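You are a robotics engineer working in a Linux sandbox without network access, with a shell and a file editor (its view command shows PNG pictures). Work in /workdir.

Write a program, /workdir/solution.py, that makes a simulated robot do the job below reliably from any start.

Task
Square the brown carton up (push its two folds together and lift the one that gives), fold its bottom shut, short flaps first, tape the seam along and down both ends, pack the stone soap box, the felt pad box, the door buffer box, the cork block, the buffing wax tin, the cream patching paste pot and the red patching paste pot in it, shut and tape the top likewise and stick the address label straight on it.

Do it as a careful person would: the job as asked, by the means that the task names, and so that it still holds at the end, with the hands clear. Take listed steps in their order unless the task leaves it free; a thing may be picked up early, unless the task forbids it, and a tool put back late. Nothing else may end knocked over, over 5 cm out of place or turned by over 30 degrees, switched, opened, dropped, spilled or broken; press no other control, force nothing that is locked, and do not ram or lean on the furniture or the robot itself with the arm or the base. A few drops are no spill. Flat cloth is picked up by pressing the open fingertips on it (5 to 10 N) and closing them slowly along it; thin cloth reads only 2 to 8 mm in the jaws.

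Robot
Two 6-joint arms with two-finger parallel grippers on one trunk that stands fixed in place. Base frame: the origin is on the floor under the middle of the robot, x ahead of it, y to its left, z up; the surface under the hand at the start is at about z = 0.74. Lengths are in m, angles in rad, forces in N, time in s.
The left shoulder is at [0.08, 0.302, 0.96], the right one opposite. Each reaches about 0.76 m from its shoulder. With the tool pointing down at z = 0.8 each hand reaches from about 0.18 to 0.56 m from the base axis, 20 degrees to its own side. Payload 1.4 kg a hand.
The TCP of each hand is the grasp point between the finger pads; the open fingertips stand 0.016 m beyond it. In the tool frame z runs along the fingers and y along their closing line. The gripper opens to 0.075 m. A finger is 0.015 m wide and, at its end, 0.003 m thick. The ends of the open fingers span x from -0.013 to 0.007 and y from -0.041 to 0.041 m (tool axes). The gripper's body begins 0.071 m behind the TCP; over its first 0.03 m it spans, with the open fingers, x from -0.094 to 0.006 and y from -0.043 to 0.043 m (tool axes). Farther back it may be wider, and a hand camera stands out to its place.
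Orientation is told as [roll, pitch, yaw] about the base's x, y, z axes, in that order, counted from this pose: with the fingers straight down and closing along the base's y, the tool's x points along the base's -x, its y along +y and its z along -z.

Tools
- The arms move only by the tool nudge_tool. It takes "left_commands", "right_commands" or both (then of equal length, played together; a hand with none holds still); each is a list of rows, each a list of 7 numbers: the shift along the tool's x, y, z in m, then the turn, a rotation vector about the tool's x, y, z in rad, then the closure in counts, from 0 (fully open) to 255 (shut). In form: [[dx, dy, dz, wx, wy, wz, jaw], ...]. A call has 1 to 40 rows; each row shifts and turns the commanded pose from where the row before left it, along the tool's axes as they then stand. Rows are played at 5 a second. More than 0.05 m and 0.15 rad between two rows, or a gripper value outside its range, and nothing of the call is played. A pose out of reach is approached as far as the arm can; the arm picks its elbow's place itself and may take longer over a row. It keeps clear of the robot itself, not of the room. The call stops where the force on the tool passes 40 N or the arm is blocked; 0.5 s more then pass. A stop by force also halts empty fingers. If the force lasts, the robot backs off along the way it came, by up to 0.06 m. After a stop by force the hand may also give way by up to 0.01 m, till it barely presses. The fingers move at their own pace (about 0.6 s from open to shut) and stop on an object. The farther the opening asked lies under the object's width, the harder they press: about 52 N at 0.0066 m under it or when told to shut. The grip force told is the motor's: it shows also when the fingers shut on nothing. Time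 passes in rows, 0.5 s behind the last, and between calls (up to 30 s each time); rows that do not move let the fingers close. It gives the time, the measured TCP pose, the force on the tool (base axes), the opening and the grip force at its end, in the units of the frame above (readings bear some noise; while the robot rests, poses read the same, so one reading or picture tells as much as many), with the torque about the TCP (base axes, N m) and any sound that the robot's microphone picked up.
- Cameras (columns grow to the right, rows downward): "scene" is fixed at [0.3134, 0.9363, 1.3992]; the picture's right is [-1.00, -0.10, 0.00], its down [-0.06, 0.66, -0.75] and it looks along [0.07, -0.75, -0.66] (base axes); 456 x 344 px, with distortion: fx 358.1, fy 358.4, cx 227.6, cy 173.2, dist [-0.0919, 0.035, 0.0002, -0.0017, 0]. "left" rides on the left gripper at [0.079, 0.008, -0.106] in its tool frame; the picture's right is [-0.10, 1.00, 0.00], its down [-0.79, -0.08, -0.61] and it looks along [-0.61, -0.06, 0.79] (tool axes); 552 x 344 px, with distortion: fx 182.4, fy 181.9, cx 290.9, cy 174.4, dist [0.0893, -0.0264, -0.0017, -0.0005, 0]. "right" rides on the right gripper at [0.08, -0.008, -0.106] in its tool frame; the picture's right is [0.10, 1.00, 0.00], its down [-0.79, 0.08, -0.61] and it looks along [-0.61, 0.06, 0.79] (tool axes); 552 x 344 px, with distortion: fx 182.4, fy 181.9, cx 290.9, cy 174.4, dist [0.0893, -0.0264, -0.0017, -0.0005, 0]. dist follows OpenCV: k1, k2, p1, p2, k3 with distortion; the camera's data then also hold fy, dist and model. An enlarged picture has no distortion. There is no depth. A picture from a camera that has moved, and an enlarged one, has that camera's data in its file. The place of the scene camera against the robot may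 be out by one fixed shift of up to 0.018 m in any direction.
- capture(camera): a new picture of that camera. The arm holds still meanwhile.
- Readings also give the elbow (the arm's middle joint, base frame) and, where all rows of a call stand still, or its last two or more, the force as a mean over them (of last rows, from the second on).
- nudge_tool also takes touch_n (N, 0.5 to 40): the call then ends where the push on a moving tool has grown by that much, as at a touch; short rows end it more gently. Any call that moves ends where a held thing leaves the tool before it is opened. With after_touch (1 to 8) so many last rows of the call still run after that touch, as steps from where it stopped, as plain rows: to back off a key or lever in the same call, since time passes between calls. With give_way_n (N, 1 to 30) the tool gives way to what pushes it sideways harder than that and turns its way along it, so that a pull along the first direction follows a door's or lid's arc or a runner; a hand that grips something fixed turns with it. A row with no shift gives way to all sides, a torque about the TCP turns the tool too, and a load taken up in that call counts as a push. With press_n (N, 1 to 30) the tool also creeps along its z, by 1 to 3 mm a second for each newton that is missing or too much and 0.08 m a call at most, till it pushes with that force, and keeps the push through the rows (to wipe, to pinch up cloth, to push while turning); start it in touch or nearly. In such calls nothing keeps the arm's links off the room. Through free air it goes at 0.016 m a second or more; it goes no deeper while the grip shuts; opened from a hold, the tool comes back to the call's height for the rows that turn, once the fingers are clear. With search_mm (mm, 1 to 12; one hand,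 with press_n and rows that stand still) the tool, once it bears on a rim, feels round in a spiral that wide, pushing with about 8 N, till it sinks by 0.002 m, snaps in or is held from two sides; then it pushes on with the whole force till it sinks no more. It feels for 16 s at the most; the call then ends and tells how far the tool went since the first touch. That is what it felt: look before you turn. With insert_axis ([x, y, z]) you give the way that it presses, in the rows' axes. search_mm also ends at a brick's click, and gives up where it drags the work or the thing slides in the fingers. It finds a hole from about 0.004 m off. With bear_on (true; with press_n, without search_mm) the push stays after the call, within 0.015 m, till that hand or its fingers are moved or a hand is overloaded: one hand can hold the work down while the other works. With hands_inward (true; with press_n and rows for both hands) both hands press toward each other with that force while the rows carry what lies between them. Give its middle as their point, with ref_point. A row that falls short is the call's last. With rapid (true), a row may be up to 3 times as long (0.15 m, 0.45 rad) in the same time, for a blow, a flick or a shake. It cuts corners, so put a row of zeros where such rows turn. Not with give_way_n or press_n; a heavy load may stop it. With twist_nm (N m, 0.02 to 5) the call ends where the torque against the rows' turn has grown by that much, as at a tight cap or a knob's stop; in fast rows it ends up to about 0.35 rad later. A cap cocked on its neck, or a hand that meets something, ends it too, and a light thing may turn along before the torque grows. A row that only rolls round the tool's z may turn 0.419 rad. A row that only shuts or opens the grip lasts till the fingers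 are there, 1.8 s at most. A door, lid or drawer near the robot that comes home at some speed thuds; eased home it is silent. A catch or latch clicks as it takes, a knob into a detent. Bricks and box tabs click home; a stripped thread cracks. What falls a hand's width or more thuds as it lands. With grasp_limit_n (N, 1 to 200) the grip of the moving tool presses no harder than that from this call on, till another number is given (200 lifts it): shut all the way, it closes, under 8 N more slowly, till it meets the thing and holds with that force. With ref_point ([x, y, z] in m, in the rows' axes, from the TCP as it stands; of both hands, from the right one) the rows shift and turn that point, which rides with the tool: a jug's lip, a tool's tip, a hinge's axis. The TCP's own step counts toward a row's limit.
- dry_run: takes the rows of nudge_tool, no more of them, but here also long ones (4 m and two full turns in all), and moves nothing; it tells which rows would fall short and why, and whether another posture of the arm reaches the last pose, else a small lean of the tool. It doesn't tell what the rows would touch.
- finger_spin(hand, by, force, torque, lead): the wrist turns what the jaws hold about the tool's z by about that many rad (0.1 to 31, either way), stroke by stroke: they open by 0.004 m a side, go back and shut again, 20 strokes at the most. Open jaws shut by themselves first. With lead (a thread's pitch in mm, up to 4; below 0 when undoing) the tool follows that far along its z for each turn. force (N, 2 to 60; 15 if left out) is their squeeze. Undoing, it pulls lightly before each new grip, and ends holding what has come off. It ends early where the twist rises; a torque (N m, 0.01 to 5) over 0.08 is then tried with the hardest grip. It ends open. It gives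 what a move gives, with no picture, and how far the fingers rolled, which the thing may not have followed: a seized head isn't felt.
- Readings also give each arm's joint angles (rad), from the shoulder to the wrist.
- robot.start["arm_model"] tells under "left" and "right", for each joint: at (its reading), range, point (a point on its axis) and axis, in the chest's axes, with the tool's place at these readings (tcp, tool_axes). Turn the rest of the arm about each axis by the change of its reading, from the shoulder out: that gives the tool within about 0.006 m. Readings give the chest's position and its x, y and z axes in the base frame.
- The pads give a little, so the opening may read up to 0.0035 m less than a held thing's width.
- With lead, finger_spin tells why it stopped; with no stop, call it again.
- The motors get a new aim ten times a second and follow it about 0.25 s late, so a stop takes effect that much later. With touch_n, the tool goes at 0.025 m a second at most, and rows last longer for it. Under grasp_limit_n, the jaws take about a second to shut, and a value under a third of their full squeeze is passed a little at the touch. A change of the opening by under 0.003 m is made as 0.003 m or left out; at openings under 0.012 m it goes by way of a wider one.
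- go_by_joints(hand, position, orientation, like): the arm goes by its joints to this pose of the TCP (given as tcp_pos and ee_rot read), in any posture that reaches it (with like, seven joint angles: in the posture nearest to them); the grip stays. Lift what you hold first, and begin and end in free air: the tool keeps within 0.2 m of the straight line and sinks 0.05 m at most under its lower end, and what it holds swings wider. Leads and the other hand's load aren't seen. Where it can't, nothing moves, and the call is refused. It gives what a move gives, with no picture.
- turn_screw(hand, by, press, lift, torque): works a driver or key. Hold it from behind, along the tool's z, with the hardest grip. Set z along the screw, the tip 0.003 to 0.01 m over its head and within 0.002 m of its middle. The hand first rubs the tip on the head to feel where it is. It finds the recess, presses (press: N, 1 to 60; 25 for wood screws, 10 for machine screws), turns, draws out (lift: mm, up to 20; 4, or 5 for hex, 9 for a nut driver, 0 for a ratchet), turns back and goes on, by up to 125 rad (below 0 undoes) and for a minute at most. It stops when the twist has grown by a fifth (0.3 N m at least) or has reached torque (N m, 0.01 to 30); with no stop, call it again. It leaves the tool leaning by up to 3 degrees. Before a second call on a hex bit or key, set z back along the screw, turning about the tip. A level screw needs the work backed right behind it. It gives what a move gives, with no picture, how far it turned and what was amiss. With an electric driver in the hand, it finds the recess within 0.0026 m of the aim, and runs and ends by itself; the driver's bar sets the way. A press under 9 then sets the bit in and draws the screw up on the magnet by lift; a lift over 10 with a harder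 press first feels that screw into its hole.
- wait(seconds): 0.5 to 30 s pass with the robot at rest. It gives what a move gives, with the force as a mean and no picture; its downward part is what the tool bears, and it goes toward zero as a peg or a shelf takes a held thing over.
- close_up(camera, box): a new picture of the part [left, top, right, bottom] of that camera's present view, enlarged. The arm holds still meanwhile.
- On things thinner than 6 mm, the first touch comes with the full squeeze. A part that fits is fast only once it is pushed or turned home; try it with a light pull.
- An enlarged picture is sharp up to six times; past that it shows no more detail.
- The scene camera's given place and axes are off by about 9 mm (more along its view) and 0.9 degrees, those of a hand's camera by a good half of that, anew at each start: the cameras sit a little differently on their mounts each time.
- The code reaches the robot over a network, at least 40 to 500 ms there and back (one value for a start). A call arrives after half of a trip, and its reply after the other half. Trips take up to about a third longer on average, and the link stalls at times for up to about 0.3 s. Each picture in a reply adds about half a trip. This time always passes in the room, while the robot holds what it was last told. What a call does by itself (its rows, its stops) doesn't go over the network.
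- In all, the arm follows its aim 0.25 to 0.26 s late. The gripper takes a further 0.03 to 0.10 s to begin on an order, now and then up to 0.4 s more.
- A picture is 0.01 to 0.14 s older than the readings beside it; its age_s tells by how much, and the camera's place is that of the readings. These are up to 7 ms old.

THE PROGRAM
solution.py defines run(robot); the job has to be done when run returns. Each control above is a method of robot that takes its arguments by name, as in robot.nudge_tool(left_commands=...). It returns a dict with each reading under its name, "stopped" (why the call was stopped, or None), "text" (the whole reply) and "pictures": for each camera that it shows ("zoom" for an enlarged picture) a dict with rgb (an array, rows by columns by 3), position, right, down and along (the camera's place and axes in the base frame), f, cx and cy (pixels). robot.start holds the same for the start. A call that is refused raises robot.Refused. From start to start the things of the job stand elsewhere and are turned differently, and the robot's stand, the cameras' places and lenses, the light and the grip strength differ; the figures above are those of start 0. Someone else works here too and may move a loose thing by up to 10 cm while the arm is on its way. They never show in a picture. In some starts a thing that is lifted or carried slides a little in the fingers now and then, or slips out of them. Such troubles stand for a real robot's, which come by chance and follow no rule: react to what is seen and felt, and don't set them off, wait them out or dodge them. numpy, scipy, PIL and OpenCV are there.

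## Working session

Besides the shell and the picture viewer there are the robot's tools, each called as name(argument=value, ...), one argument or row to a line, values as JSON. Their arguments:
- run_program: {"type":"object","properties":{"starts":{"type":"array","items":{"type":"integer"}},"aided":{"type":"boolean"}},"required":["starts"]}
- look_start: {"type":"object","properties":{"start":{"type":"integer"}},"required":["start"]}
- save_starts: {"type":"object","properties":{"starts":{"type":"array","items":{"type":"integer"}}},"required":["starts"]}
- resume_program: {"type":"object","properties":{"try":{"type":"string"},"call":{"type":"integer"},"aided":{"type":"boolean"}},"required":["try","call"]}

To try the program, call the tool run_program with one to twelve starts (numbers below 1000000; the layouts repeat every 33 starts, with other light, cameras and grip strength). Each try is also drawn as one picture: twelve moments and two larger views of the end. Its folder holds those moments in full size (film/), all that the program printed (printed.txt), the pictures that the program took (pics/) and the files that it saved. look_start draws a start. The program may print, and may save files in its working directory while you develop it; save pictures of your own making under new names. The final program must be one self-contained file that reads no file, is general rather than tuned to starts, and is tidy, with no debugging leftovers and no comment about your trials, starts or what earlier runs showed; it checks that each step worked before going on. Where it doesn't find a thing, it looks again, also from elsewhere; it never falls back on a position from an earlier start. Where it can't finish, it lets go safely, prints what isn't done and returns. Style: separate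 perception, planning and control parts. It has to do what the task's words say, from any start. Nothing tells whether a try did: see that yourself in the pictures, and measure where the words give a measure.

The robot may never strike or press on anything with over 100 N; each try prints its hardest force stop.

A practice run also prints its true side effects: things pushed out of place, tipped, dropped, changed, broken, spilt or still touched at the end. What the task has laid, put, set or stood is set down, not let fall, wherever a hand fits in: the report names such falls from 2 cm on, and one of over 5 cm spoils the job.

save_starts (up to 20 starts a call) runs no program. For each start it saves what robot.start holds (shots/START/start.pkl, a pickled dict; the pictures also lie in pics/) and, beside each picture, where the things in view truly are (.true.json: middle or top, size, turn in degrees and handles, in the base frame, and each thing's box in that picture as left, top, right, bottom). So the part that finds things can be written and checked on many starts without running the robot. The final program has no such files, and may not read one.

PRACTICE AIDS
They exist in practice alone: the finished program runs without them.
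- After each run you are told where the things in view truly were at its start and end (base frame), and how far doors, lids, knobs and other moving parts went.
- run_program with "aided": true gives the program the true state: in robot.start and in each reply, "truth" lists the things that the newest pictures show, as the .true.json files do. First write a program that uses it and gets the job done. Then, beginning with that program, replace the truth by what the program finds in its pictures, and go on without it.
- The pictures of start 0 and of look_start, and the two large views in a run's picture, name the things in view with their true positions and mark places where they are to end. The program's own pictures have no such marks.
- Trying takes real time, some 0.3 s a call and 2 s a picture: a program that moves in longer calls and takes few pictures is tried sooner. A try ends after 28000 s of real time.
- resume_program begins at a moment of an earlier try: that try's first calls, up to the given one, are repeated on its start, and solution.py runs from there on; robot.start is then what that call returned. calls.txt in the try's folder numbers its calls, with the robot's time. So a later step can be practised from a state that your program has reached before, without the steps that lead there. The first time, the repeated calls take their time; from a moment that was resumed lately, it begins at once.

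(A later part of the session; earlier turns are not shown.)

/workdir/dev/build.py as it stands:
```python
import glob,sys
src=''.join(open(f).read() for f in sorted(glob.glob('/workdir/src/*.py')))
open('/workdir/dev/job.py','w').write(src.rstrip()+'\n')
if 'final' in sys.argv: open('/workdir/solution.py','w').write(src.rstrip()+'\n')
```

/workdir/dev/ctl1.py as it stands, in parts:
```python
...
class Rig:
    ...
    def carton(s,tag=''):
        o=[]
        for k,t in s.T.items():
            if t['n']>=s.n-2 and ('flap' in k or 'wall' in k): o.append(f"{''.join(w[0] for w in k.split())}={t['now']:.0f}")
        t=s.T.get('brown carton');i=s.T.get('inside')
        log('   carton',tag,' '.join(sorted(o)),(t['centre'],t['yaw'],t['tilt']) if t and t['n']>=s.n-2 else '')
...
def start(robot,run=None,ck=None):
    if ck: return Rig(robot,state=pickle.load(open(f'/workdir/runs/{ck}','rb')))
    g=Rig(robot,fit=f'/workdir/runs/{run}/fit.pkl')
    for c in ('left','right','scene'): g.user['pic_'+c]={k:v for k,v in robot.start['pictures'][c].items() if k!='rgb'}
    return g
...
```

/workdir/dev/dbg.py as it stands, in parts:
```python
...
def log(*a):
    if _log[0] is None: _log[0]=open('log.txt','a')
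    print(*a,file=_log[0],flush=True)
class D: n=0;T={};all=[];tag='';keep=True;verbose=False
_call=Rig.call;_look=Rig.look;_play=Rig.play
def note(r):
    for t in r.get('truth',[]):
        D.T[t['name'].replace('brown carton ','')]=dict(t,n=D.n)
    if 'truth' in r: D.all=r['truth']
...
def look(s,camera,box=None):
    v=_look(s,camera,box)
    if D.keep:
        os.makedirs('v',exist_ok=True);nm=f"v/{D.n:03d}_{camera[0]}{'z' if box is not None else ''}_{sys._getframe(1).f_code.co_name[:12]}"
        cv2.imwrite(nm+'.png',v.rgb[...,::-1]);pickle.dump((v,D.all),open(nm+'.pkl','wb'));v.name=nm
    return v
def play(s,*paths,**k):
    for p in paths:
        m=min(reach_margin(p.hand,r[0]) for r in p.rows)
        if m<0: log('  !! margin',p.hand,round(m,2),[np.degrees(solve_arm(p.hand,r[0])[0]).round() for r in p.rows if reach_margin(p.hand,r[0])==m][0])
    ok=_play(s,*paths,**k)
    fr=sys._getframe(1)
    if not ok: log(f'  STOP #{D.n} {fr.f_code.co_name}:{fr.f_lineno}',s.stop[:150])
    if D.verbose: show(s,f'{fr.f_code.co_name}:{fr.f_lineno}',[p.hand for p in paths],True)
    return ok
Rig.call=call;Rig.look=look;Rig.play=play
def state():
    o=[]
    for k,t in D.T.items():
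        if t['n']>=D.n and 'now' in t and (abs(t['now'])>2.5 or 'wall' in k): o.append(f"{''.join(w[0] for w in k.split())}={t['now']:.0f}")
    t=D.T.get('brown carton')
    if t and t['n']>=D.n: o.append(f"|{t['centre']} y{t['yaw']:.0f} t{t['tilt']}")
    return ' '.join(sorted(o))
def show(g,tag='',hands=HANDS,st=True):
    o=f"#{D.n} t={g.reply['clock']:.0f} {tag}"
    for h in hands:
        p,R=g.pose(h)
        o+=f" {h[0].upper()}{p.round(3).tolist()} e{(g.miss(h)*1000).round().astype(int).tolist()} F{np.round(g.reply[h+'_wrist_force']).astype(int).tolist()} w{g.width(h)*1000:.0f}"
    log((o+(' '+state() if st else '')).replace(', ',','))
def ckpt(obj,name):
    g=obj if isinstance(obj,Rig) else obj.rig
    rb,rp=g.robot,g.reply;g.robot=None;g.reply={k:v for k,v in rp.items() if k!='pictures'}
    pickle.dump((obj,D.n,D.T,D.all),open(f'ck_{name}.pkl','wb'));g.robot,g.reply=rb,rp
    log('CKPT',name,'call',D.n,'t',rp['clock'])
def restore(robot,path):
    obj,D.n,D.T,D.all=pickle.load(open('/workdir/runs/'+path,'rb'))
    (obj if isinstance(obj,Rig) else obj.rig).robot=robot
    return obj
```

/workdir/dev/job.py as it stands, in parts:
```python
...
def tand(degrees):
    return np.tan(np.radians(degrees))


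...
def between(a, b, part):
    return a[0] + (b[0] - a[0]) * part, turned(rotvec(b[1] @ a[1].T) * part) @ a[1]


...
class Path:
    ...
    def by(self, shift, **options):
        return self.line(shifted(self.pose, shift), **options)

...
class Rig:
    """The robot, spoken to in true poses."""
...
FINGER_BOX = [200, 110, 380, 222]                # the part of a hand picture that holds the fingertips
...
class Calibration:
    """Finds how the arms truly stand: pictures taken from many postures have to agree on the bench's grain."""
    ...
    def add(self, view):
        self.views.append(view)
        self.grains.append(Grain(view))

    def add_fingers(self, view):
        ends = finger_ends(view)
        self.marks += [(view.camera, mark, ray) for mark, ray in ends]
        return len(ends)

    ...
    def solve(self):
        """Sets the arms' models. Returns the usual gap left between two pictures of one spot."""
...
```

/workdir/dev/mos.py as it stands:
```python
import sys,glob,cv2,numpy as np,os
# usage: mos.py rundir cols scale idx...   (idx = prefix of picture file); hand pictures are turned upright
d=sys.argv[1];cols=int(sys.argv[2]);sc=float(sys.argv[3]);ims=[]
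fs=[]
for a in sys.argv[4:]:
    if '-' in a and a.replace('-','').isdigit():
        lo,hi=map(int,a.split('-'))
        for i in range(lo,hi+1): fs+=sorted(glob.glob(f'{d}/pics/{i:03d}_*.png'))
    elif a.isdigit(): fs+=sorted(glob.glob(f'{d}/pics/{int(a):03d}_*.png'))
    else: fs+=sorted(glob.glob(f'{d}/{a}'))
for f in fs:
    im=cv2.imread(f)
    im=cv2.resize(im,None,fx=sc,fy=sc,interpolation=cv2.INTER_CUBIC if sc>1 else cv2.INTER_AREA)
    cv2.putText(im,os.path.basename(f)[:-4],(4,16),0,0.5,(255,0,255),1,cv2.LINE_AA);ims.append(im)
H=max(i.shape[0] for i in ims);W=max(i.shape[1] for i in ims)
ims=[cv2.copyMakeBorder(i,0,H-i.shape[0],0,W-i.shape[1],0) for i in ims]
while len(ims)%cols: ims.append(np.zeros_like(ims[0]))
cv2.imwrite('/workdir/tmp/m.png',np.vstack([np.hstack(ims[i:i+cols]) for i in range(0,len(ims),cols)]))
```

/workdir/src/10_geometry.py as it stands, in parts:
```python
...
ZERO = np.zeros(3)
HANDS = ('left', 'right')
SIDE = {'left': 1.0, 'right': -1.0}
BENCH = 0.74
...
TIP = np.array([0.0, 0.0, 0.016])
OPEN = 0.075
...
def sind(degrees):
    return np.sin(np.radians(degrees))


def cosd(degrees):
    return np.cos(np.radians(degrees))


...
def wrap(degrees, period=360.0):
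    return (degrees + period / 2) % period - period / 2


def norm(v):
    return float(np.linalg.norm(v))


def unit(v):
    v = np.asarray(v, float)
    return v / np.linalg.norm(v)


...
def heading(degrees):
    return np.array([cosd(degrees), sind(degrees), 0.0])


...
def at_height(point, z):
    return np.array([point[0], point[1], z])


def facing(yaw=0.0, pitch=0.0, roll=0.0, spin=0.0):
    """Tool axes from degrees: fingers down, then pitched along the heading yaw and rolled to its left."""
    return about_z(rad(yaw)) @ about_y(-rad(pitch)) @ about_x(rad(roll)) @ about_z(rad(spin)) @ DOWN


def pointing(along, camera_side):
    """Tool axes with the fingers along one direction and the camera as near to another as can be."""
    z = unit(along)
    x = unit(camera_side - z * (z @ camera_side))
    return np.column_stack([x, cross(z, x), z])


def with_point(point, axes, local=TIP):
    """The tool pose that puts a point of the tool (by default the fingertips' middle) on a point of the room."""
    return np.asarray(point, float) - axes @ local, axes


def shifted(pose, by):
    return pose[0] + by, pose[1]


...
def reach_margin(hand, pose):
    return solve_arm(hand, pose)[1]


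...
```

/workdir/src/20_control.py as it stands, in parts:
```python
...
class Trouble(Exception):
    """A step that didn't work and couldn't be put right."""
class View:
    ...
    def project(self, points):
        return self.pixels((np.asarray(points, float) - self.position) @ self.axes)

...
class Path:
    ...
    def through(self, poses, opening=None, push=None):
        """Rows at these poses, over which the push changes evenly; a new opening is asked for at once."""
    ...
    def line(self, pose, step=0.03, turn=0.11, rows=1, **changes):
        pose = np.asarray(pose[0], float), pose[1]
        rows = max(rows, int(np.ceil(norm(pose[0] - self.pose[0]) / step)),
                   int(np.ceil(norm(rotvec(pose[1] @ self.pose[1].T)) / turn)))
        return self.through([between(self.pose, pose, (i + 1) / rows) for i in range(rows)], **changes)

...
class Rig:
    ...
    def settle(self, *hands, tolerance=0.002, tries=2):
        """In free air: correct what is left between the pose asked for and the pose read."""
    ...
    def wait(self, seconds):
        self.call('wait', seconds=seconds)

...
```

```bash
cd /workdir; cat > src/50_planning.py <<'E'
# ======================================================================================================================
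# Planning
# ======================================================================================================================

# Postures for the first look round, (x, y, z, pitch, roll, spin) for the left and the right hand.
SURVEY = [
    ((0.36, 0.33, 0.98, 20, 0, 0), (0.36, -0.33, 0.98, 20, 0, 0)),
    ((0.42, 0.13, 0.89, 21, 7, 61), (0.35, -0.28, 0.93, 34, -7, 105)),
    ((0.35, 0.47, 1.0, 26, -8, 129), (0.36, -0.09, 0.9, 26, 3, 117)),
    ((0.44, 0.36, 0.93, 51, -18, 70), (0.45, -0.05, 0.89, 9, -5, 138)),
    ((0.43, 0.44, 0.97, 1, 23, -1), (0.47, 0.01, 0.99, 27, 23, 94)),
    ((0.35, 0.35, 0.96, 11, 42, -56), (0.41, -0.04, 0.92, 14, 30, 107)),
    ((0.49, 0.49, 1.02, 24, -3, -75), (0.52, 0.0, 0.9, 22, 2, 129)),
    ((0.33, 0.33, 0.95, 16, -25, -84), (0.33, -0.04, 0.95, 37, -5, 110)),
    ((0.4, -0.04, 0.98, 13, -23, 16), (0.37, -0.49, 0.99, 15, 9, 33)),
    ((0.33, 0.08, 0.99, 44, 14, -100), (0.42, -0.38, 1.02, 18, 26, -83)),
    ((0.38, 0.09, 0.93, 8, -23, -123), (0.43, -0.47, 0.92, 27, 24, -132)),
    ((0.48, -0.1, 0.99, 18, -36, -143), (0.39, -0.43, 0.92, 44, 12, -124)),
]
REST = {hand: (np.array([0.36, 0.33 * SIDE[hand], 1.03]), facing(0, 35)) for hand in HANDS}


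def easiest(hand, ways, enough=0.15):
    """The first of these ways (lists of poses) that the arm follows with ease, or else the one it follows best."""
    best, most = None, -np.inf
    for way in ways:
        margin = min(reach_margin(hand, pose) for pose in way)
        if margin > most:
            best, most = way, margin
        if margin > enough:
            break
    return best


def backed(pose, by):
    return pose[0] - pose[1][:, 2] * by, pose[1]


def drag_way(hand, start, end):
    """Shut fingertips on the flat carton, from one place of it to another."""
    along = 0.06 if hand == 'left' else -0.17
    places = [start.toward(end, part) for part in np.linspace(0, 1, 8)]
    return easiest(hand, ([with_point(place.at(along, 0, FLAT_TOP), facing(place.yaw, pitch, -roll * SIDE[hand]))
                           for place in places] for pitch in (0, -10, 10, 20, 30) for roll in (15, 25)))


def clamp_pose(hand, carton, point, pitch, slant):
    """Both open fingertips on an end wall. They point pitch degrees below its far side, slant off the wall's normal."""
    inward = -SIDE[hand] * carton.left
    ahead = carton.far * cosd(pitch) - Z * sind(pitch)
    axes = pointing(inward * cosd(slant) + ahead * sind(slant), inward * sind(slant) - ahead * cosd(slant))
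    return with_point(point - inward * (HALF_LENGTH + CARD / 2), axes, TIP + X * 0.006)


def roll_ways(start, end, low, high, grip, pitch=20):
    """Both hands' ways to turn the carton a quarter turn, its top away from the robot, and carry it to a new place.

    Before the turn it spans low to high (far, up) from its walls' middle; grip is (far, up) from there too."""
    corners = np.array(list(itertools.product(*zip(low, high))))
    steps = [(0, 0, 0), (0, 0, 0.02)] + [(90 * part, part, 0.02) for part in np.linspace(0, 1, 13)[1:]] + [(90, 1, 0)]
    holds = []
    for angle, part, lift in steps:
        place = start.toward(end, part)
        turn = np.array([[cosd(angle), sind(angle)], [-sind(angle), cosd(angle)]])
        far, up = turn @ grip
        holds.append((place, place.at(0, far, BENCH + lift + up - (corners @ turn.T)[:, 1].min()), pitch + angle))
    slants = [(a, b) for a in (35, 25, 43, 15) for b in (35, 25, 43, 15)]
    return {hand: easiest(hand, ([clamp_pose(hand, *hold, a + (b - a) * i / (len(holds) - 1))
                                  for i, hold in enumerate(holds)] for a, b in slants)) for hand in HANDS}


E
cat >> src/10_geometry.py <<'E'
E
cat > src/15_things.py <<'E'
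# The carton: half the distances between its walls' middles, and its other sizes.
HALF_LENGTH, HALF_WIDTH, WALL, FLAP, CARD = 0.112, 0.0765, 0.101, 0.0755, 0.0035
FLAT_TOP = BENCH + 0.011


class Place:
    """A place on the bench with a heading: far is along it, left is across it."""

    def __init__(self, centre, yaw):
        self.centre, self.yaw = at_height(centre, BENCH), float(yaw)
        self.far, self.left = heading(yaw), heading(yaw + 90)

    def at(self, left=0.0, far=0.0, z=BENCH):
        return at_height(self.centre + self.left * left + self.far * far, z)

    def toward(self, other, part):
        return Place(self.centre + (other.centre - self.centre) * part, self.yaw + wrap(other.yaw - self.yaw) * part)


E
cat > src/60_job.py <<'E'
# ======================================================================================================================
# The job
# ======================================================================================================================

class Job:
    def __init__(self, robot):
        self.rig = Rig(robot)
        self.eyes = Eyes(self.rig)

    def swing(self, opening=None, **poses):
        """Through free air to these poses."""
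        return self.rig.play(*[self.rig.path(hand).swing(pose, opening=opening) for hand, pose in poses.items()])

    def survey(self):
        rig = self.rig
        calibration = Calibration(rig.arms)
        for poses in SURVEY + SURVEY[:1]:
            rig.play(*[rig.path(hand).swing((pose[:3], facing(0, *pose[3:]))).hold() for hand, pose in zip(HANDS, poses)])
            for hand in HANDS:
                calibration.add(rig.look(hand))
                if sum(mark[0] == hand for mark in calibration.marks) < 4:
                    calibration.add_fingers(rig.look(hand, FINGER_BOX))
        if calibration.solve() > 0.0015:
            raise Trouble("the hand cameras' pictures of the bench don't agree")
        for hand in HANDS:
            rig.arms[hand].goal = rig.pose(hand)
        self.eyes.overview = calibration.views

    def drag_flat(self, start, end):
        rig = self.rig
        ways = {hand: drag_way(hand, start, end) for hand in HANDS}
        self.swing(0, **{hand: shifted(ways[hand][0], Z * 0.08) for hand in HANDS})
        paths = []
        for hand, way in ways.items():
            path = rig.path(hand).line(shifted(way[0], Z * 0.012)).line(way[0], rows=2).hold(2, push=-Z * 5)
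            for pose in way[1:]:
                path.line(pose, rows=1 + int(norm(end.centre - start.centre) / 0.1))
            paths.append(path.hold().hold(push=ZERO).by(Z * 0.06))
        rig.play(*paths)

    def fold_up(self, flat, peak):
        rig = self.rig
        stop, lift = facing(flat.yaw, 0, -25), facing(flat.yaw, 0, 25)
        lower = TIP - Y * 0.0195

        def at_left(along, z):
            return with_point(flat.at(along, 0, BENCH + z), stop)

        def at_right(along, z):
            return with_point(flat.at(along, 0, BENCH + z), lift, lower)

        def round_hinge(angle):
            radius = np.interp(angle, [30, 60, 100], [0.148, 0.143, 0.139])
            corner = at_right(-HALF_LENGTH - radius * cosd(angle) + np.interp(angle, [10, 50], [0.022, 0.008]),
                              radius * sind(angle))
            return corner

        rig.play(rig.path('left').swing(at_left(0.13, 0.05), opening=0),
                 rig.path('right').swing(at_right(-0.282, 0.05), opening=0.035))
        rig.play(rig.path('left').line(at_left(0.13, 0.01)).line(at_left(0.13, 0), rows=2, push=-Z * 2)
                 .line(at_left(0.113, 0), rows=3),
                 rig.path('right').line(at_right(-0.282, 0.01)).line(at_right(-0.282, 0), rows=2, push=-Z * 1.5)
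                 .line(at_right(-0.262, 0), rows=3))
        rig.play(rig.path('left').hold(6, push=-Z * 2 - flat.left * 4),
                 rig.path('right').line(at_right(-0.235, 0), rows=6, push=ZERO))
        for angle in (10, 20, 35, 50, 65, 85):
            rig.play(rig.path('left').hold(push=-Z * 2 - flat.left * np.interp(angle, [10, 50], [3, 1])),
                     rig.path('right').line(round_hinge(angle), step=0.01))
        rig.play(rig.path('left').by(flat.left * 0.02 + Z * 0.02, push=ZERO).by(flat.left * 0.1 + Z * 0.12))
        for angle in (100, 115, 130, peak):
            rig.play(rig.path('right').line(round_hinge(angle), step=0.01, push=-Z * 2))
        rig.play(rig.path('right').hold(3, opening=OPEN, push=ZERO).by(Z * 0.14 - flat.left * 0.05, step=0.015))

    def roll_over(self, start, end, low, high, grip):
        rig = self.rig
        ways = roll_ways(start, end, low, high, grip)
        outward = {hand: start.left * SIDE[hand] for hand in HANDS}
        self.swing(0.055, **{hand: shifted(ways[hand][0], outward[hand] * 0.05 + Z * 0.05) for hand in HANDS})
        rig.play(*[rig.path(hand).line(shifted(ways[hand][0], outward[hand] * 0.02)) for hand in HANDS])
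        rig.settle(*HANDS)
        rig.play(*[rig.path(hand).line(ways[hand][0], rows=4).hold(4, push=-outward[hand] * 7) for hand in HANDS])
        for i in range(1, len(ways['left'])):
            inward = unit(ways['right'][i][0] - ways['left'][i][0])
            rig.play(*[rig.path(hand).line(ways[hand][i], rows=2, push=inward * SIDE[hand] * 7) for hand in HANDS])
        rig.play(*[rig.path(hand).hold(3, push=ZERO).by(end.left * SIDE[hand] * 0.03, rows=3)
                   .by(end.left * SIDE[hand] * 0.04 + Z * 0.08) for hand in HANDS])
E
cat > src/40_eyes.py <<'E'
class Eyes:
    def __init__(self, rig):
        self.rig = rig


E
python3 dev/build.py
cat >> dev/dbg.py <<'E'
def shear():
    ws=[(v['n'],v['now'] if 'back' not in k else 180-v['now']) for k,v in D.T.items() if k.endswith('wall')]
    return 90-max(ws)[1]
def t_flat():
    t=D.T['brown carton'];return Place(t['centre'],t['yaw']+90)
def t_lying():
    t=D.T['brown carton'];p=Place(t['centre'],wrap(t['yaw']+90,180));return Place(p.at(-0.0765*sind(shear())),p.yaw)
def t_stand():
    t=D.T['brown carton'];sh=shear();a=wrap(t['yaw'],180);fr=np.array(t['centre']);i=np.array(D.T['inside']['top'])
    s=np.sign((i-fr)@heading(a));return Place(fr+s*0.0765*heading(a-sh),a-sh/2)
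def t_gun():
    t=D.T['red tape gun'];p=Place(t['centre'],t['yaw']);return Place(p.at(0.008,0.033),p.yaw)
def zoom(g,point,half,cam='scene'):
    v=g.lenses[cam] if cam=='scene' else g.look(cam)
    u=v.project(np.array(point,float));r=half*v.lens[0,0]/norm(point-v.position);H,W=v.rgb.shape[:2]
    return g.look(cam,[max(0,u[0]-r*1.3),max(0,u[1]-r),min(W,u[0]+r*1.3),min(H,u[1]+r)])
E
cat > solution.py <<'E'
import sys; sys.path.insert(0,'/workdir/dev')
from dbg import *
def run(robot):
    note(robot.start);j=Job(robot);g=j.rig;D.keep=False
    j.survey();D.keep=True;g.look('scene');ckpt(j,'survey')
    for h in HANDS: log(np.degrees(g.arms[h].offset),g.arms[h].mount[0])
    D.verbose=True
    j.drag_flat(t_flat(),Place([.46,0.0],0));g.look('scene');ckpt(j,'drag')
    j.fold_up(t_flat(),140);g.look('scene');g.wait(3);show(g);ckpt(j,'sq')
    j.roll_over(t_lying(),Place([.46,0.0],0),(-.126,-.0783),(.126,.0783),(0,0.03));g.look('scene');show(g);ckpt(j,'t1')
E
cat > dev/lg.sh <<'E'
#!/bin/bash
for d in /workdir/runs/${1}_*; do [ $(ls -d /workdir/runs/${1}_* | wc -l) -gt 1 ] && echo "== $d"
cut -c1-${3:-190} $d/log.txt | uniq | head -${2:-70}; tail -8 $d/printed.txt 2>/dev/null| cut -c1-200; done
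E
```

```text
(no output)
```

run_program(
  starts=[9],
  aided=true,
)

```text
start 9: the program ran to its end; ended at 119 s after 85 calls; force stops 0; side effects: none; picture: runs/033_start9/film.png
truly, at the start (base frame, m): brown carton middle [0.498, -0.03, 0.742], turned -98.0 degrees; stone soap box middle [0.429, 0.272, 0.754], turned -140.0 degrees; brown carton inside top [0.454, -0.024, 0.818], turned -98.0 degrees; felt pad box middle [0.559, 0.254, 0.756], turned 136.0 degrees; door buffer box middle [0.51, 0.42, 0.752], turned 135.0 degrees; cork block middle [0.682, 0.232, 0.753], turned 36.0 degrees; buffing wax tin middle [0.374, 0.162, 0.755], turned 38.0 degrees; patching paste pot middle [0.417, 0.404, 0.76], turned 57.0 degrees; patching paste pot middle [0.702, 0.341, 0.76], turned -101.0 degrees; address label middle [0.611, -0.557, 0.815], turned -79.0 degrees; brown carton front bottom flap middle [0.41, -0.018, 0.742], turned to 0.0 degrees (shut 90.0, open 0.0); brown carton back bottom flap middle [0.389, -0.166, 0.751], turned to 0.0 degrees (shut 90.0, open 0.0); brown carton left bottom flap middle [0.419, 0.016, 0.748], turned to 0.0 degrees (shut 90.0, open 0.0); brown carton back wall middle [0.477, -0.179, 0.751], turned to 178.0 degrees (shut 90.0, open 0.0); brown carton left wall middle [0.503, 0.005, 0.748], turned to 2.0 degrees (shut 90.0, open 0.0); brown carton right wall middle [0.472, -0.214, 0.744], turned to 2.0 degrees (shut 90.0, open 0.0)
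truly, at the end (base frame, m): brown carton middle [0.454, 0.067, 0.742], turned -87.0 degrees; stone soap box middle [0.429, 0.272, 0.754], turned -140.0 degrees; brown carton inside top [0.409, 0.065, 0.818], turned -87.0 degrees; felt pad box middle [0.559, 0.254, 0.756], turned 136.0 degrees; door buffer box middle [0.51, 0.42, 0.752], turned 135.0 degrees; cork block middle [0.682, 0.232, 0.753], turned 36.0 degrees; buffing wax tin middle [0.37, 0.2, 0.755], turned 29.0 degrees; patching paste pot middle [0.417, 0.404, 0.76], turned 57.0 degrees; patching paste pot middle [0.702, 0.341, 0.76], turned -101.0 degrees; address label middle [0.611, -0.557, 0.815], turned -79.0 degrees; brown carton left top flap middle [0.537, 0.112, 0.772], turned to 0.0 degrees (shut 90.0, open 0.0); brown carton left wall middle [0.452, 0.107, 0.772], turned to 20.6 degrees (shut 90.0, open 0.0); brown carton right top flap middle [0.548, -0.11, 0.768], turned to -0.0 degrees (shut 90.0, open 0.0); brown carton right wall middle [0.463, -0.114, 0.768], turned to 20.6 degrees (shut 90.0, open 0.0); brown carton back wall middle [0.461, -0.073, 0.798], turned to 159.4 degrees (shut 90.0, open 0.0); brown carton back top flap middle [0.549, -0.069, 0.798], turned to 0.0 degrees (shut 90.0, open 0.0)
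truly, parts that move: brown carton front bottom flap turns from 90 (shut) to 0 (open) degrees: 0 at the start, 0 to 0.1 on the way, 0.1 at the end; brown carton back bottom flap turns from 90 (shut) to 0 (open) degrees: 0 at the start, 0 to 0 on the way, 0 at the end; brown carton left bottom flap turns from 90 (shut) to 0 (open) degrees: 0 at the start, 0 to 0.1 on the way, 0.1 at the end; brown carton back wall turns from 90 (shut) to 0 (open) degrees: 178 at the start, 101.8 to 178 on the way, 159.4 at the end; brown carton left wall turns from 90 (shut) to 0 (open) degrees: 2 at the start, 2 to 78.2 on the way, 20.6 at the end; brown carton right wall turns from 90 (shut) to 0 (open) degrees: 2 at the start, 2 to 22.8 on the way, 20.6 at the end; brown carton back top flap turns from 90 (shut) to 0 (open) degrees: 0 at the start, 0 to 0 on the way, 0 at the end; brown carton right bottom flap turns from 90 (shut) to 0 (open) degrees: -0 at the start, -0 to -0 on the way, 0 at the end
```

```bash
cd /workdir; dev/lg.sh 033
```

```text
CKPT survey call 45 t 49.6
[-1.0738 -0.6274 -0.3795 -1.9874  0.4138 -1.4239] [ 0.0845  0.0079 -0.1048]
[-0.0068  0.1261 -1.1365 -2.9675 -3.0916  1.0628] [ 0.083  -0.0072 -0.1086]
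#46 t=56 swing:760 L[0.504,0.033,0.848] e[0,-1,2] F[-11,6,-2] w0 R[0.472,-0.202,0.846] e[-2,1,0] F[-8,-1,-1] w0 bw=178 lw=2 rw=2 |[0.498,-0.03,0.742] y-98 t0
#47 t=60 drag_flat:787 L[0.457,0.064,0.823] e[0,0,-3] F[0,-1,-2] w0 R[0.463,-0.172,0.827] e[3,2,1] F[3,1,-1] w0 bw=178 lw=2 rw=2 |[0.468,-0.006,0.742] y-91 t0
CKPT drag call 48 t 60.5
#49 t=62 fold_up:806 L[0.47,0.135,0.803] e[-1,4,-2] F[-7,1,1] w0 R[0.463,-0.282,0.814] e[0,-5,2] F[-8,0,0] w35 bw=178 lw=2 |[0.468,-0.006,0.742] y-91 t0
#50 t=64 fold_up:808 L[0.472,0.122,0.755] e[2,9,0] F[-8,4,4] w0 R[0.465,-0.258,0.772] e[1,-1,10] F[2,-2,3] w35 bw=178 lw=2 |[0.468,-0.006,0.742] y-91 t0
#51 t=66 fold_up:812 L[0.472,0.116,0.755] e[2,3,1] F[-8,6,4] w0 R[0.466,-0.243,0.767] e[2,-14,5] F[2,-4,2] w35 bw=178 lw=2 |[0.468,-0.007,0.742] y-91 t0
#52 t=68 fold_up:815 L[0.473,0.117,0.755] e[3,3,1] F[-4,6,4] w0 R[0.463,-0.243,0.781] e[-1,-13,-8] F[0,-2,-3] w35 bw=178 lw=2 |[0.467,-0.007,0.746] y-91 t2
#53 t=69 fold_up:815 L[0.472,0.117,0.755] e[3,3,0] F[-8,4,4] w0 R[0.463,-0.241,0.806] e[-1,-14,-8] F[-1,-4,-3] w35 bw=178 lw=2 |[0.467,-0.007,0.753] y-91 t6
#54 t=71 fold_up:815 L[0.473,0.117,0.755] e[3,4,1] F[-5,3,4] w0 R[0.464,-0.234,0.84] e[0,-20,-7] F[-1,-5,-2] w35 bw=178 lw=2 |[0.467,-0.005,0.763] y-91 t11
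#55 t=72 fold_up:815 L[0.473,0.117,0.755] e[3,4,1] F[-2,4,4] w0 R[0.465,-0.225,0.866] e[1,-34,-8] F[0,-9,-2] w36 bw=178 lw=2 |[0.468,-0.003,0.771] y-91 t16
#56 t=74 fold_up:815 L[0.473,0.118,0.755] e[3,5,0] F[-3,4,4] w0 R[0.467,-0.213,0.884] e[2,-56,-9] F[-1,-11,1] w36 bw=166 lw=14 |[0.468,-0.004,0.768] y-91 t14
#57 t=76 fold_up:815 L[0.473,0.118,0.755] e[3,5,0] F[-4,2,4] w0 R[0.463,-0.126,0.909] e[-3,-15,6] F[-8,-5,1] w35 bw=102 lw=78 |[0.467,-0.008,0.743] y-91 t0
#58 t=78 fold_up:817 L[0.472,0.237,0.891] e[0,4,-4] F[1,0,-2] w0 bw=157 lw=23 |[0.452,0.059,0.742] y-89 t0
#59 t=80 fold_up:819 R[0.466,-0.079,0.895] e[-1,-4,-5] F[-10,-3,-1] w35 bw=157 lw=23 |[0.452,0.059,0.742] y-89 t0
#60 t=81 fold_up:819 R[0.466,-0.044,0.883] e[-1,-4,-6] F[-11,-3,-1] w35 bw=157 lw=23 |[0.452,0.059,0.742] y-89 t0
#61 t=83 fold_up:819 R[0.465,-0.014,0.863] e[-3,-4,-6] F[-10,-5,0] w35 bw=157 lw=23 |[0.452,0.059,0.742] y-89 t0
#62 t=84 fold_up:819 R[0.467,0.003,0.846] e[-1,-5,-6] F[-7,-5,0] w35 bw=157 lw=23 |[0.452,0.059,0.742] y-89 t0
  !! margin right -0.12 [22. 60. 14. 95. 67. 26.]
#63 t=88 fold_up:820 R[0.5,-0.029,0.973] e[35,14,-19] F[0,1,-2] w75 bw=157 lw=23 |[0.452,0.059,0.742] y-89 t0
#65 t=91  L[0.472,0.238,0.893] e[0,4,-2] F[2,0,-2] w0 R[0.504,-0.028,0.978] e[39,16,-13] F[3,2,-1] w75 bw=157 lw=23 |[0.452,0.059,0.742] y-89 t0
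CKPT sq call 65 t 91.4
#66 t=94 swing:760 L[0.445,0.171,0.896] e[-1,2,-4] F[1,2,3] w55 R[0.445,-0.191,0.889] e[-8,1,-11] F[-3,1,3] w55 bw=157 lw=23 rw=23 |[0.452,0.059,0.742] y-89 t0
#67 t=96 roll_over:827 L[0.446,0.139,0.848] e[0,0,-1] F[-2,1,3] w55 R[0.451,-0.161,0.848] e[-1,1,-2] F[-2,-2,3] w55 bw=159 lw=21 rw=21 |[0.454,0.067,0.742] y-87 t0
#68 t=96 settle:458 R[0.452,-0.162,0.85] e[0,0,0] F[3,-1,-1] w55 bw=159 lw=21 rw=21 |[0.454,0.067,0.742] y-87 t0
#69 t=99 roll_over:829 L[0.439,0.106,0.852] e[-9,-13,3] F[-2,1,3] w55 R[0.441,-0.127,0.85] e[-11,16,1] F[2,-1,3] w55 bw=159 lw=21 rw=21 |[0.454,0.067,0.742] y-87 t0
#70 t=100 roll_over:832 L[0.436,0.105,0.871] e[-12,-14,1] F[2,0,-4] w55 R[0.442,-0.127,0.87] e[-10,15,0] F[3,0,-3] w55 bw=159 lw=21 rw=21 |[0.454,0.067,0.742] y-87 t0
#71 t=101 roll_over:832 L[0.441,0.105,0.891] e[-12,-16,5] F[-2,-2,-2] w55 R[0.45,-0.127,0.89] e[-6,15,5] F[0,0,-3] w55 bw=159 lw=21 rw=21 |[0.454,0.067,0.742] y-87 t0
#72 t=102 roll_over:832 L[0.445,0.104,0.905] e[-13,-17,6] F[-1,-1,-4] w55 R[0.452,-0.124,0.902] e[-9,16,2] F[-2,0,-4] w55 bw=159 lw=21 rw=21 |[0.454,0.067,0.742] y-87 t0
#73 t=104 roll_over:832 L[0.451,0.106,0.917] e[-12,-17,6] F[-1,-2,-3] w55 R[0.456,-0.123,0.916] e[-10,17,5] F[0,0,-3] w55 bw=159 lw=21 rw=21 |[0.454,0.067,0.742] y-87 t0
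#74 t=105 roll_over:832 L[0.454,0.106,0.925] e[-13,-17,6] F[-1,-2,-2] w55 R[0.46,-0.121,0.923] e[-10,17,4] F[0,0,-5] w55 bw=159 lw=21 rw=21 |[0.454,0.067,0.742] y-87 t0
#75 t=106 roll_over:832 L[0.461,0.107,0.934] e[-10,-18,9] F[-5,0,2] w55 R[0.465,-0.12,0.935] e[-9,17,10] F[-6,0,1] w55 bw=159 lw=21 rw=21 |[0.454,0.067,0.742] y-87 t0
#76 t=108 roll_over:832 L[0.465,0.107,0.938] e[-10,-18,9] F[-5,-2,1] w55 R[0.469,-0.119,0.937] e[-9,18,8] F[-7,0,0] w55 bw=159 lw=21 rw=21 |[0.454,0.067,0.742] y-87 t0
#77 t=109 roll_over:832 L[0.469,0.107,0.939] e[-10,-19,9] F[-7,-2,0] w55 R[0.473,-0.117,0.939] e[-8,18,10] F[-7,0,2] w55 bw=159 lw=21 rw=21 |[0.454,0.067,0.742] y-87 t0
#78 t=110 roll_over:832 L[0.473,0.109,0.935] e[-10,-18,9] F[-6,-2,1] w55 R[0.477,-0.116,0.936] e[-8,18,10] F[-7,0,1] w55 bw=159 lw=21 rw=21 |[0.454,0.067,0.742] y-87 t0
#79 t=111 roll_over:832 L[0.477,0.11,0.93] e[-8,-18,9] F[-8,-2,1] w55 R[0.481,-0.114,0.93] e[-6,19,8] F[-6,0,0] w55 bw=159 lw=21 rw=21 |[0.454,0.067,0.742] y-87 t0
#80 t=112 roll_over:832 L[0.482,0.111,0.922] e[-7,-18,9] F[-8,-2,0] w55 R[0.483,-0.114,0.922] e[-6,18,9] F[-7,1,1] w55 bw=159 lw=21 rw=21 |[0.454,0.067,0.742] y-87 t0
#81 t=114 roll_over:832 L[0.484,0.111,0.912] e[-7,-18,10] F[-8,-2,2] w55 R[0.487,-0.113,0.912] e[-3,18,9] F[-8,0,1] w55 bw=159 lw=21 rw=21 |[0.454,0.067,0.742] y-87 t0
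#82 t=115 roll_over:832 L[0.489,0.113,0.9] e[-3,-18,11] F[-9,-2,1] w55 R[0.488,-0.112,0.899] e[-3,19,10] F[-9,0,0] w55 bw=159 lw=21 rw=21 |[0.454,0.067,0.742] y-87 t0
#83 t=116 roll_over:832 L[0.487,0.113,0.878] e[-5,-18,9] F[1,0,2] w55 R[0.489,-0.111,0.879] e[-3,19,9] F[1,-1,3] w55 bw=159 lw=21 rw=21 |[0.454,0.067,0.742] y-87 t0
  !! margin left -0.18 [-8. 57. 54. 98. 38. 78.]
  !! margin right -0.18 [-8. 57. 54. 98. 38. 78.]
#84 t=119 roll_over:833 L[0.523,0.207,0.933] e[33,6,-18] F[0,0,-2] w55 R[0.525,-0.206,0.932] e[36,-6,-19] F[1,0,-1] w55 bw=159 lw=21 rw=21 |[0.454,0.067,0.742] y-87 t0
#85 t=119  L[0.523,0.207,0.933] e[33,6,-18] F[0,0,-2] w55 R[0.525,-0.206,0.932] e[36,-6,-19] F[1,0,-1] w55 bw=159 lw=21 rw=21 |[0.454,0.067,0.742] y-87 t0
CKPT t1 call 85 t 118.8
```

```bash
cd /workdir; for r in 009 010 011; do sed 's/ [a-z]*f=[-0-9]*//g; s/ rt=[0-9.]*//; s/ g=[-0-9.]*//; s/ re=\[[^]]*\]//; s/  */ /g' runs/${r}_start9/log.txt | paste -sd' ' | sed 's/ #/\n#/g' | cut -c1-200 | head -16; done; python3 dev/mos.py runs/033_start9 3 0.7 'film/*0[6-9]*.png' 'film/*1[01]*.png'; ls runs/033_start9/film
```

```text
#19 touch t=26.6 l p=[0.477 0.13 0.758] e=[ 2. -1. 9.] F=[0.0, 2.3, 5.6] w=0.0
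#19 touch t=26.6 r p=[ 0.478 -0.244 0.772] e=[ 3. 0. 10.] F=[1.5, -0.7, 2.0] w=0.035  carton bw=178 lw=2 rw=2 ([0.475, 0.0, 0.742], -90.0, 0)
#20 push t=29.0 l p=[0.477 0.13 0.759] e=[ 2. -1. 9.] F=[-0.1, 1.6, 5.8] w=0.0
#20 push t=29.0 r p=[ 0.476 -0.217 0.766] e=[ 1. -3. 3.] F=[5.4, -1.4, -0.1] w=0.0352  carton bw=178 lw=2 rw=2 ([0.477, 0.019, 0.746], -92.0, 2)
#23 a5 t=30.8 r p=[ 0.47 -0.216 0.766] e=[ 1. -11. -10.] F=[9.2, -3.1, -3.3] w=0.0352  carton bw=178 lw=2 rw=2 ([0.475, 0.019, 0.746], -93.0, 2)
#24 a10 t=32.0 r p=[ 0.468 -0.216 0.779] e=[ -1. -12. -9.] F=[-0.8, -2.7, -4.0] w=0.0352  carton bw=178 lw=2 rw=2 ([0.475, 0.019, 0.75], -93.0, 0)
#25 a15 t=33.2 r p=[ 0.468 -0.215 0.791] e=[ -1. -12. -10.] F=[-1.2, -2.7, -3.7] w=0.0352  carton bw=178 lw=2 rw=2 ([0.475, 0.019, 0.753], -93.0, 2)
#26 a20 t=34.4 r p=[ 0.469 -0.214 0.804] e=[ -0. -14. -9.] F=[-0.5, -3.6, -3.2] w=0.0352  carton bw=178 lw=2 rw=2 ([0.475, 0.02, 0.757], -93.0, 4)
#29 a35 t=36.5 r p=[ 0.47 -0.208 0.837] e=[ 1. -20. -10.] F=[-0.7, -4.8, -4.0] w=0.0354  carton bw=178 lw=2 rw=2 ([0.475, 0.021, 0.767], -93.0, 9)
#30 a50 t=38.4 r p=[ 0.473 -0.2 0.865] e=[ 3. -33. -11.] F=[-0.1, -8.2, -2.7] w=0.0357  carton bw=178 lw=2 rw=2 ([0.476, 0.023, 0.776], -92.0, 14)
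#33 a65 t=40.5 r p=[ 0.475 -0.189 0.881] e=[ 4. -54. -16.] F=[-3.1, -11.9, 0.3] w=0.0359  carton bw=168 lw=12 rw=12 ([0.477, 0.024, 0.773], -92.0, 13)
#34 a80 t=42.3 r p=[ 0.477 -0.112 0.908] e=[ 4. -14. -1.] F=[-10.2, -5.4, -2.9] w=0.0352  carton bw=106 lw=74 rw=74 ([0.477, 0.02, 0.746], -92.0, 2)
#35 a90 t=43.9 r p=[ 0.477 -0.083 0.916] e=[ 3. -11. 5.] F=[-10.7, -4.9, 0.3] w=0.0352  carton bw=95 lw=85 rw=85 ([0.477, 0.019, 0.747], -92.0, 3)
#38 a100 t=45.9 r p=[ 0.477 -0.065 0.917] e=[ 2. -18. 9.] F=[-10.7, -8.6, 0.3] w=0.0352  carton bw=87 lw=93 rw=93 ([0.477, 0.018, 0.747], -92.0, 3)
#39 away t=48.9 l p=[0.477 0.132 0.758] e=[ 2. -0. 9.] F=[-1.9, 3.3, 5.3] w=0.0
#39 away t=48.9 r p=[ 0.469 -0.147 0.922] e=[-1. -1. -6.] F=[8.0, 0.2, 0.1] w=0.035  carton bw=144 lw=36 rw=36 ([0.474, 0.017, 0.742], -93.0, 0)  carton bw=144 lw=36 rw=36 ([0.474, 0.017, 0.742], -93.
 carton held bw=85 lw=95 rw=95 ([0.476, 0.016, 0.747], -92.0, 3)
#40 a75 t=63.9 r p=[ 0.474 -0.12 0.907] e=[ 2. -0. -0.] F=[9.4, 0.8, 2.4] w=0.035  carton bw=110 lw=70 rw=70 ([0.476, 0.017, 0.742], -92.0, 0)
#41 a60 t=65.7 r p=[ 0.472 -0.158 0.887] e=[ 1. -1. -5.] F=[8.6, 1.7, 0.7] w=0.035  carton bw=126 lw=54 rw=54 ([0.476, 0.018, 0.742], -93.0, 0)
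#42 a45 t=67.5 r p=[ 0.47 -0.189 0.868] e=[-0. 0. -0.] F=[-0.5, 0.2, 2.2] w=0.035  carton bw=134 lw=46 rw=46 ([0.476, 0.018, 0.742], -93.0, 0)
#43 a30 t=69.3 r p=[ 0.47 -0.214 0.837] e=[ 1. -0. 2.] F=[0.0, -0.2, 3.1] w=0.035  carton bw=146 lw=34 rw=34 ([0.476, 0.018, 0.742], -93.0, 0)
#44 a45 t=71.1 r p=[ 0.469 -0.182 0.852] e=[-1. -1. -7.] F=[1.6, -1.2, -3.1] w=0.035  carton bw=140 lw=40 rw=40 ([0.476, 0.018, 0.742], -93.0, 0)
#45 a60 t=72.7 r p=[ 0.47 -0.156 0.876] e=[-1. -5. -5.] F=[0.8, -1.7, -2.4] w=0.0352  carton bw=126 lw=54 rw=54 ([0.476, 0.018, 0.742], -92.0, 0)
#46 a75 t=74.3 r p=[ 0.471 -0.122 0.895] e=[-1. -6. -0.] F=[-7.0, -4.2, -0.1] w=0.0354  carton bw=111 lw=69 rw=69 ([0.476, 0.017, 0.742], -92.0, 0)
#47 a90 t=75.9 r p=[ 0.473 -0.083 0.905] e=[-1. -3. 5.] F=[-10.2, -4.7, 0.3] w=0.0352  carton bw=94 lw=86 rw=86 ([0.477, 0.017, 0.743], -92.0, 1)  !! limit left 11 [0. 0. 0. 0.04 0. 0. ]  !! limit lef
#48 left away t=79.3 l p=[0.448 0.308 0.908] e=[ 28. 8. -12.] F=[-8.0, -4.3, -1.5] w=0.0
#48 left away t=79.3 r p=[ 0.473 -0.083 0.905] e=[-0. -3. 5.] F=[-10.2, -3.3, 0.6] w=0.0352  carton bw=95 lw=86 rw=85 ([0.477, 0.018, 0.742], -92.0, 0)
#49 a100 t=81.0 r p=[ 0.474 -0.057 0.906] e=[-0. -1. 12.] F=[-8.8, -5.1, 2.8] w=0.0352  carton bw=87 lw=86 rw=93 ([0.478, 0.024, 0.742], -92.0, 0)
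#50 a110 t=82.4 r p=[ 0.475 -0.031 0.901] e=[ 0. 2. 14.] F=[-7.7, -4.4, 2.1] w=0.0352  carton bw=76 rw=104 ([0.478, 0.024, 0.742], -92.0, 0)
#51 a120 t=83.8 r p=[ 0.476 -0.007 0.892] e=[ 0. 4. 14.] F=[-3.8, -3.3, 2.9] w=0.0352  carton bw=64 rw=116 ([0.478, 0.024, 0.742], -92.0, 0)
#52 a130 t=85.2 r p=[0.478 0.014 0.877] e=[ 1. 5. 14.] F=[-10.6, -4.3, 0.5] w=0.0352  carton bw=53 rw=127 ([0.478, 0.024, 0.742], -92.0, 0)
#55 a120 t=87.1 r p=[ 0.479 -0.001 0.887] e=[ 3. 2. -4.] F=[2.1, 1.8, -1.4] w=0.035  carton bw=59 rw=121 ([0.478, 0.024, 0.742], -92.0, 0)
 !! limit left 0 [0. 0. 0. 0.05 0. 0. ]
#56 a140 t=89.3 r p=[0.479 0.031 0.865] e=[ 2. -2. 13.] F=[-11.1, -7.5, 1.8] w=0.0352  carton bw=45 rw=135 ([0.478, 0.025, 0.742], -92.0, 0)
#57 a148 t=90.7 r p=[0.481 0.041 0.865] e=[ 3. -3. 30.] F=[-6.5, -6.4, 8.0] w=0.035  carton bw=45 lw=135 rw=135 ([0.48, 0.035, 0.742], -91.0, 0)  carton open bw=45 lw=135 rw=135 ([0.48, 0.035, 0.742],
00_0s.png
01_15s.png
02_29s.png
03_44s.png
04_53s.png
05_61s.png
06_72s.png
07_84s.png
08_94s.png
09_106s.png
10_119s.png
11_119s.png
```

```bash
cd /workdir; python3 - <<'E'
p='src/60_job.py';s=open(p).read()
a=s.index("    def fold_up");b=s.index("    def roll_over")
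s=s[:a]+'''    def fold_up(self, flat, peak):
        """Push the folds together, lift the right one, and bend the walls on to the peak angle so that they stay up."""
        rig = self.rig
        stop = with_point(flat.at(HALF_LENGTH + 0.004), facing(flat.yaw, 0, -25))
        fold = at_fold(flat, 0)
        rig.play(rig.path('left').swing(shifted(stop, flat.left * 0.016 + Z * 0.05), opening=0),
                 rig.path('right').swing(shifted(fold, Z * 0.05 - flat.left * 0.018), opening=FOLD_OPENING))
        left = rig.path('left').by(-Z * 0.04).by(-Z * 0.01, rows=2, push=-Z * 2).line(stop, rows=3)
        right = rig.path('right').by(-Z * 0.04).by(-Z * 0.01, rows=2, push=-Z).line(fold, rows=3)
        left.hold(6, push=-Z * 2 - flat.left * 16)
        right.hold(6, push=flat.left * 16)
        for angle in (6, 8, 10, 12, 15, 18, 22, 26, *range(30, 95, 5)):
            squeeze = np.interp(angle, [8, 15, 30, 60, 90], [16, 11, 7, 4, 2.5])
            left.hold(push=-Z * 2 - flat.left * squeeze)
            right.through([at_fold(flat, angle)], push=flat.left * squeeze - Z * np.interp(angle, [10, 40, 80], [0, 2, 7]))
        rig.play(left, right)
        rig.play(rig.path('left').by(flat.left * 0.015 + Z * 0.01, rows=3, push=ZERO).by(flat.left * 0.06 + Z * 0.12))
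        right = rig.path('right').through([at_fold(flat, angle) for angle in np.linspace(95, peak, 10)], push=-Z * 4).hold(3)
        right.through([at_fold(flat, angle) for angle in np.linspace(peak, 100, 8)], push=-Z * 2)
        rig.play(right.hold(2, opening=OPEN, push=ZERO).by(Z * 0.03 - flat.left * 0.03, step=0.015)
                 .swing((flat.at(-0.2, 0, 0.98), facing(0, 30))))

'''+s[b:]
s=s.replace('''        for i in range(1, len(ways['left'])):
            inward = unit(ways['right'][i][0] - ways['left'][i][0])
            rig.play(*[rig.path(hand).line(ways[hand][i], rows=2, push=inward * SIDE[hand] * 7) for hand in HANDS])
        rig.play(*[rig.path(hand).hold(3, push=ZERO).by(end.left * SIDE[hand] * 0.03, rows=3)
                   .by(end.left * SIDE[hand] * 0.04 + Z * 0.08) for hand in HANDS])
''','''        paths = {hand: rig.path(hand) for hand in HANDS}
        for left, right in list(zip(ways['left'], ways['right']))[1:]:
            squeeze = unit(right[0] - left[0]) * 7
            paths['left'].through([between(paths['left'].pose, left, 0.5), left], push=squeeze)
            paths['right'].through([between(paths['right'].pose, right, 0.5), right], push=-squeeze)
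        for hand, path in paths.items():
            path.hold(2).hold(3, push=ZERO).by(end.left * SIDE[hand] * 0.03, rows=3).swing(REST[hand])
        rig.play(*paths.values())
''')
open(p,'w').write(s)
p='src/50_planning.py';s=open(p).read()
s=s.replace("def clamp_pose",'''def at_fold(flat, angle):
    """The right hand astride the right fold when the end walls stand at this angle: one finger behind, one on top."""
    axes, drop = facing(flat.yaw, 0, 25), FOLD_OPENING * sind(25)
    corner = flat.at(-HALF_LENGTH - 2 * HALF_WIDTH * cosd(angle) - CARD / 2, 0, BENCH + CARD + 2 * HALF_WIDTH * sind(angle))
    drop = min(drop, corner[2] - BENCH)
    return with_point(corner - Z * drop + flat.left * drop / tand(max(angle, 65)), axes, TIP - Y * FOLD_OPENING / 2)


def clamp_pose''').replace("\n\n\ndef easiest","\nFOLD_OPENING = 0.035\n\n\ndef easiest",1)
open(p,'w').write(s)
p='dev/dbg.py';s=open(p).read()
s=s.replace("    ok=_play(s,*paths,**k)\n    fr=sys._getframe(1)\n","""    fr=sys._getframe(1)
    n=max(len(p.rows) for p in paths)
    if D.split and n>D.split and fr.f_code.co_name!='swing':
        import copy
        for i in range(0,n,D.split):
            qs=[copy.copy(p) for p in paths]
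            for q in qs: q.rows=q.rows[i:i+D.split] or q.rows[-1:]
            ok=_play(s,*qs,**k)
            if not ok or i+D.split>=n: break
            show(s,f' .{i+D.split}',[p.hand for p in paths])
    else: ok=_play(s,*paths,**k)
""").replace("verbose=False","verbose=False;split=0").replace("f'{fr.f_code.co_name}:{fr.f_lineno}',[p","f'{fr.f_code.co_name}',[p")
s=s.replace("""o+=f" {h[0].upper()}{p.round(3).tolist()}""","""o+=f" {h[0].upper()}{(p*1000).round().astype(int).tolist()}""").replace("""f"|{t['centre']} y""","""f"|{[round(x*1000) for x in t['centre']]} y""")
s=s.replace("if t['n']>=D.n and 'now' in t and (abs(t['now'])>2.5 or 'wall' in k): o.append","if t['n']>=D.n and 'now' in t and abs(t['now'])>2.5 and 'wall' not in k: o.append").replace("    t=D.T.get('brown carton')\n","    if any(k.endswith('wall') and t['n']>=D.n for k,t in D.T.items()): o.append(f'W={90-shear():.0f}')\n    t=D.T.get('brown carton')\n")
open(p,'w').write(s)
E
python3 dev/build.py
cat > solution.py <<'E'
import sys; sys.path.insert(0,'/workdir/dev')
from dbg import *
def run(robot):
    j=restore(robot,'033_start9/ck_drag.pkl');g=j.rig
    D.verbose=True;D.split=6
    j.fold_up(t_flat(),135);g.look('scene');g.wait(3);show(g);ckpt(j,'sq');D.split=8
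    j.roll_over(t_lying(),Place([.46,0.0],0),(-.126,-.0783),(.126,.0783),(0,0.03));g.look('scene');show(g);ckpt(j,'t1')
E
```

```text
(no output)
```

resume_program(
  try="runs/033_start9",
  call=48,
  aided=true,
)

```text
start 9: the program ran to its end; ended at 117 s after 29 calls; force stops 0; side effects: none; picture: runs/034_start9/film.png
truly, at the start (base frame, m): brown carton middle [0.498, -0.03, 0.742], turned -98.0 degrees; stone soap box middle [0.429, 0.272, 0.754], turned -140.0 degrees; brown carton inside top [0.454, -0.024, 0.818], turned -98.0 degrees; felt pad box middle [0.559, 0.254, 0.756], turned 136.0 degrees; door buffer box middle [0.51, 0.42, 0.752], turned 135.0 degrees; cork block middle [0.682, 0.232, 0.753], turned 36.0 degrees; buffing wax tin middle [0.374, 0.162, 0.755], turned 38.0 degrees; patching paste pot middle [0.417, 0.404, 0.76], turned 57.0 degrees; patching paste pot middle [0.702, 0.341, 0.76], turned -101.0 degrees; address label middle [0.611, -0.557, 0.815], turned -79.0 degrees; brown carton front bottom flap middle [0.41, -0.018, 0.742], turned to 0.0 degrees (shut 90.0, open 0.0); brown carton back bottom flap middle [0.389, -0.166, 0.751], turned to 0.0 degrees (shut 90.0, open 0.0); brown carton left bottom flap middle [0.419, 0.016, 0.748], turned to 0.0 degrees (shut 90.0, open 0.0); brown carton back wall middle [0.477, -0.179, 0.751], turned to 178.0 degrees (shut 90.0, open 0.0); brown carton left wall middle [0.503, 0.005, 0.748], turned to 2.0 degrees (shut 90.0, open 0.0); brown carton right wall middle [0.472, -0.214, 0.744], turned to 2.0 degrees (shut 90.0, open 0.0)
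truly, at the end (base frame, m): brown carton middle [0.467, -0.071, 0.742], turned -88.0 degrees; stone soap box middle [0.429, 0.272, 0.754], turned -140.0 degrees; brown carton inside top [0.422, -0.073, 0.818], turned -88.0 degrees; felt pad box middle [0.559, 0.254, 0.756], turned 136.0 degrees; cork block middle [0.682, 0.232, 0.753], turned 36.0 degrees; buffing wax tin middle [0.374, 0.162, 0.755], turned 38.0 degrees; patching paste pot middle [0.417, 0.404, 0.76], turned 57.0 degrees; patching paste pot middle [0.702, 0.341, 0.76], turned -101.0 degrees; address label middle [0.611, -0.557, 0.815], turned -79.0 degrees; brown carton back bottom flap middle [0.383, -0.224, 0.751], turned to 0.0 degrees (shut 90.0, open 0.0); red tape gun middle [0.508, -0.387, 0.769], turned -2.0 degrees; brown carton back wall middle [0.472, -0.221, 0.751], turned to 178.0 degrees (shut 90.0, open 0.0); brown carton back top flap middle [0.561, -0.218, 0.751], turned to 0.0 degrees (shut 90.0, open 0.0); brown carton front bottom flap middle [0.378, -0.074, 0.742], turned to 0.1 degrees (shut 90.0, open 0.0); brown carton left bottom flap middle [0.38, -0.039, 0.748], turned to 0.0 degrees (shut 90.0, open 0.0); brown carton left wall middle [0.465, -0.036, 0.748], turned to 2.0 degrees (shut 90.0, open 0.0)
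truly, parts that move: brown carton front bottom flap turns from 90 (shut) to 0 (open) degrees: 0 at the start, 0 to 0.1 on the way, 0.1 at the end; brown carton back bottom flap turns from 90 (shut) to 0 (open) degrees: 0 at the start, 0 to 0 on the way, 0 at the end; brown carton left bottom flap turns from 90 (shut) to 0 (open) degrees: 0 at the start, 0 to 0 on the way, 0 at the end; brown carton back wall turns from 90 (shut) to 0 (open) degrees: 178 at the start, 178 to 178 on the way, 178 at the end; brown carton left wall turns from 90 (shut) to 0 (open) degrees: 2 at the start, 2 to 2 on the way, 2 at the end; brown carton right wall turns from 90 (shut) to 0 (open) degrees: 2 at the start, 2 to 2 on the way, 2 at the end; brown carton back top flap turns from 90 (shut) to 0 (open) degrees: 0 at the start, 0 to 0 on the way, 0 at the end; brown carton left top flap turns from 90 (shut) to 0 (open) degrees: 0 at the start, 0 to 0 on the way, 0 at the end
```

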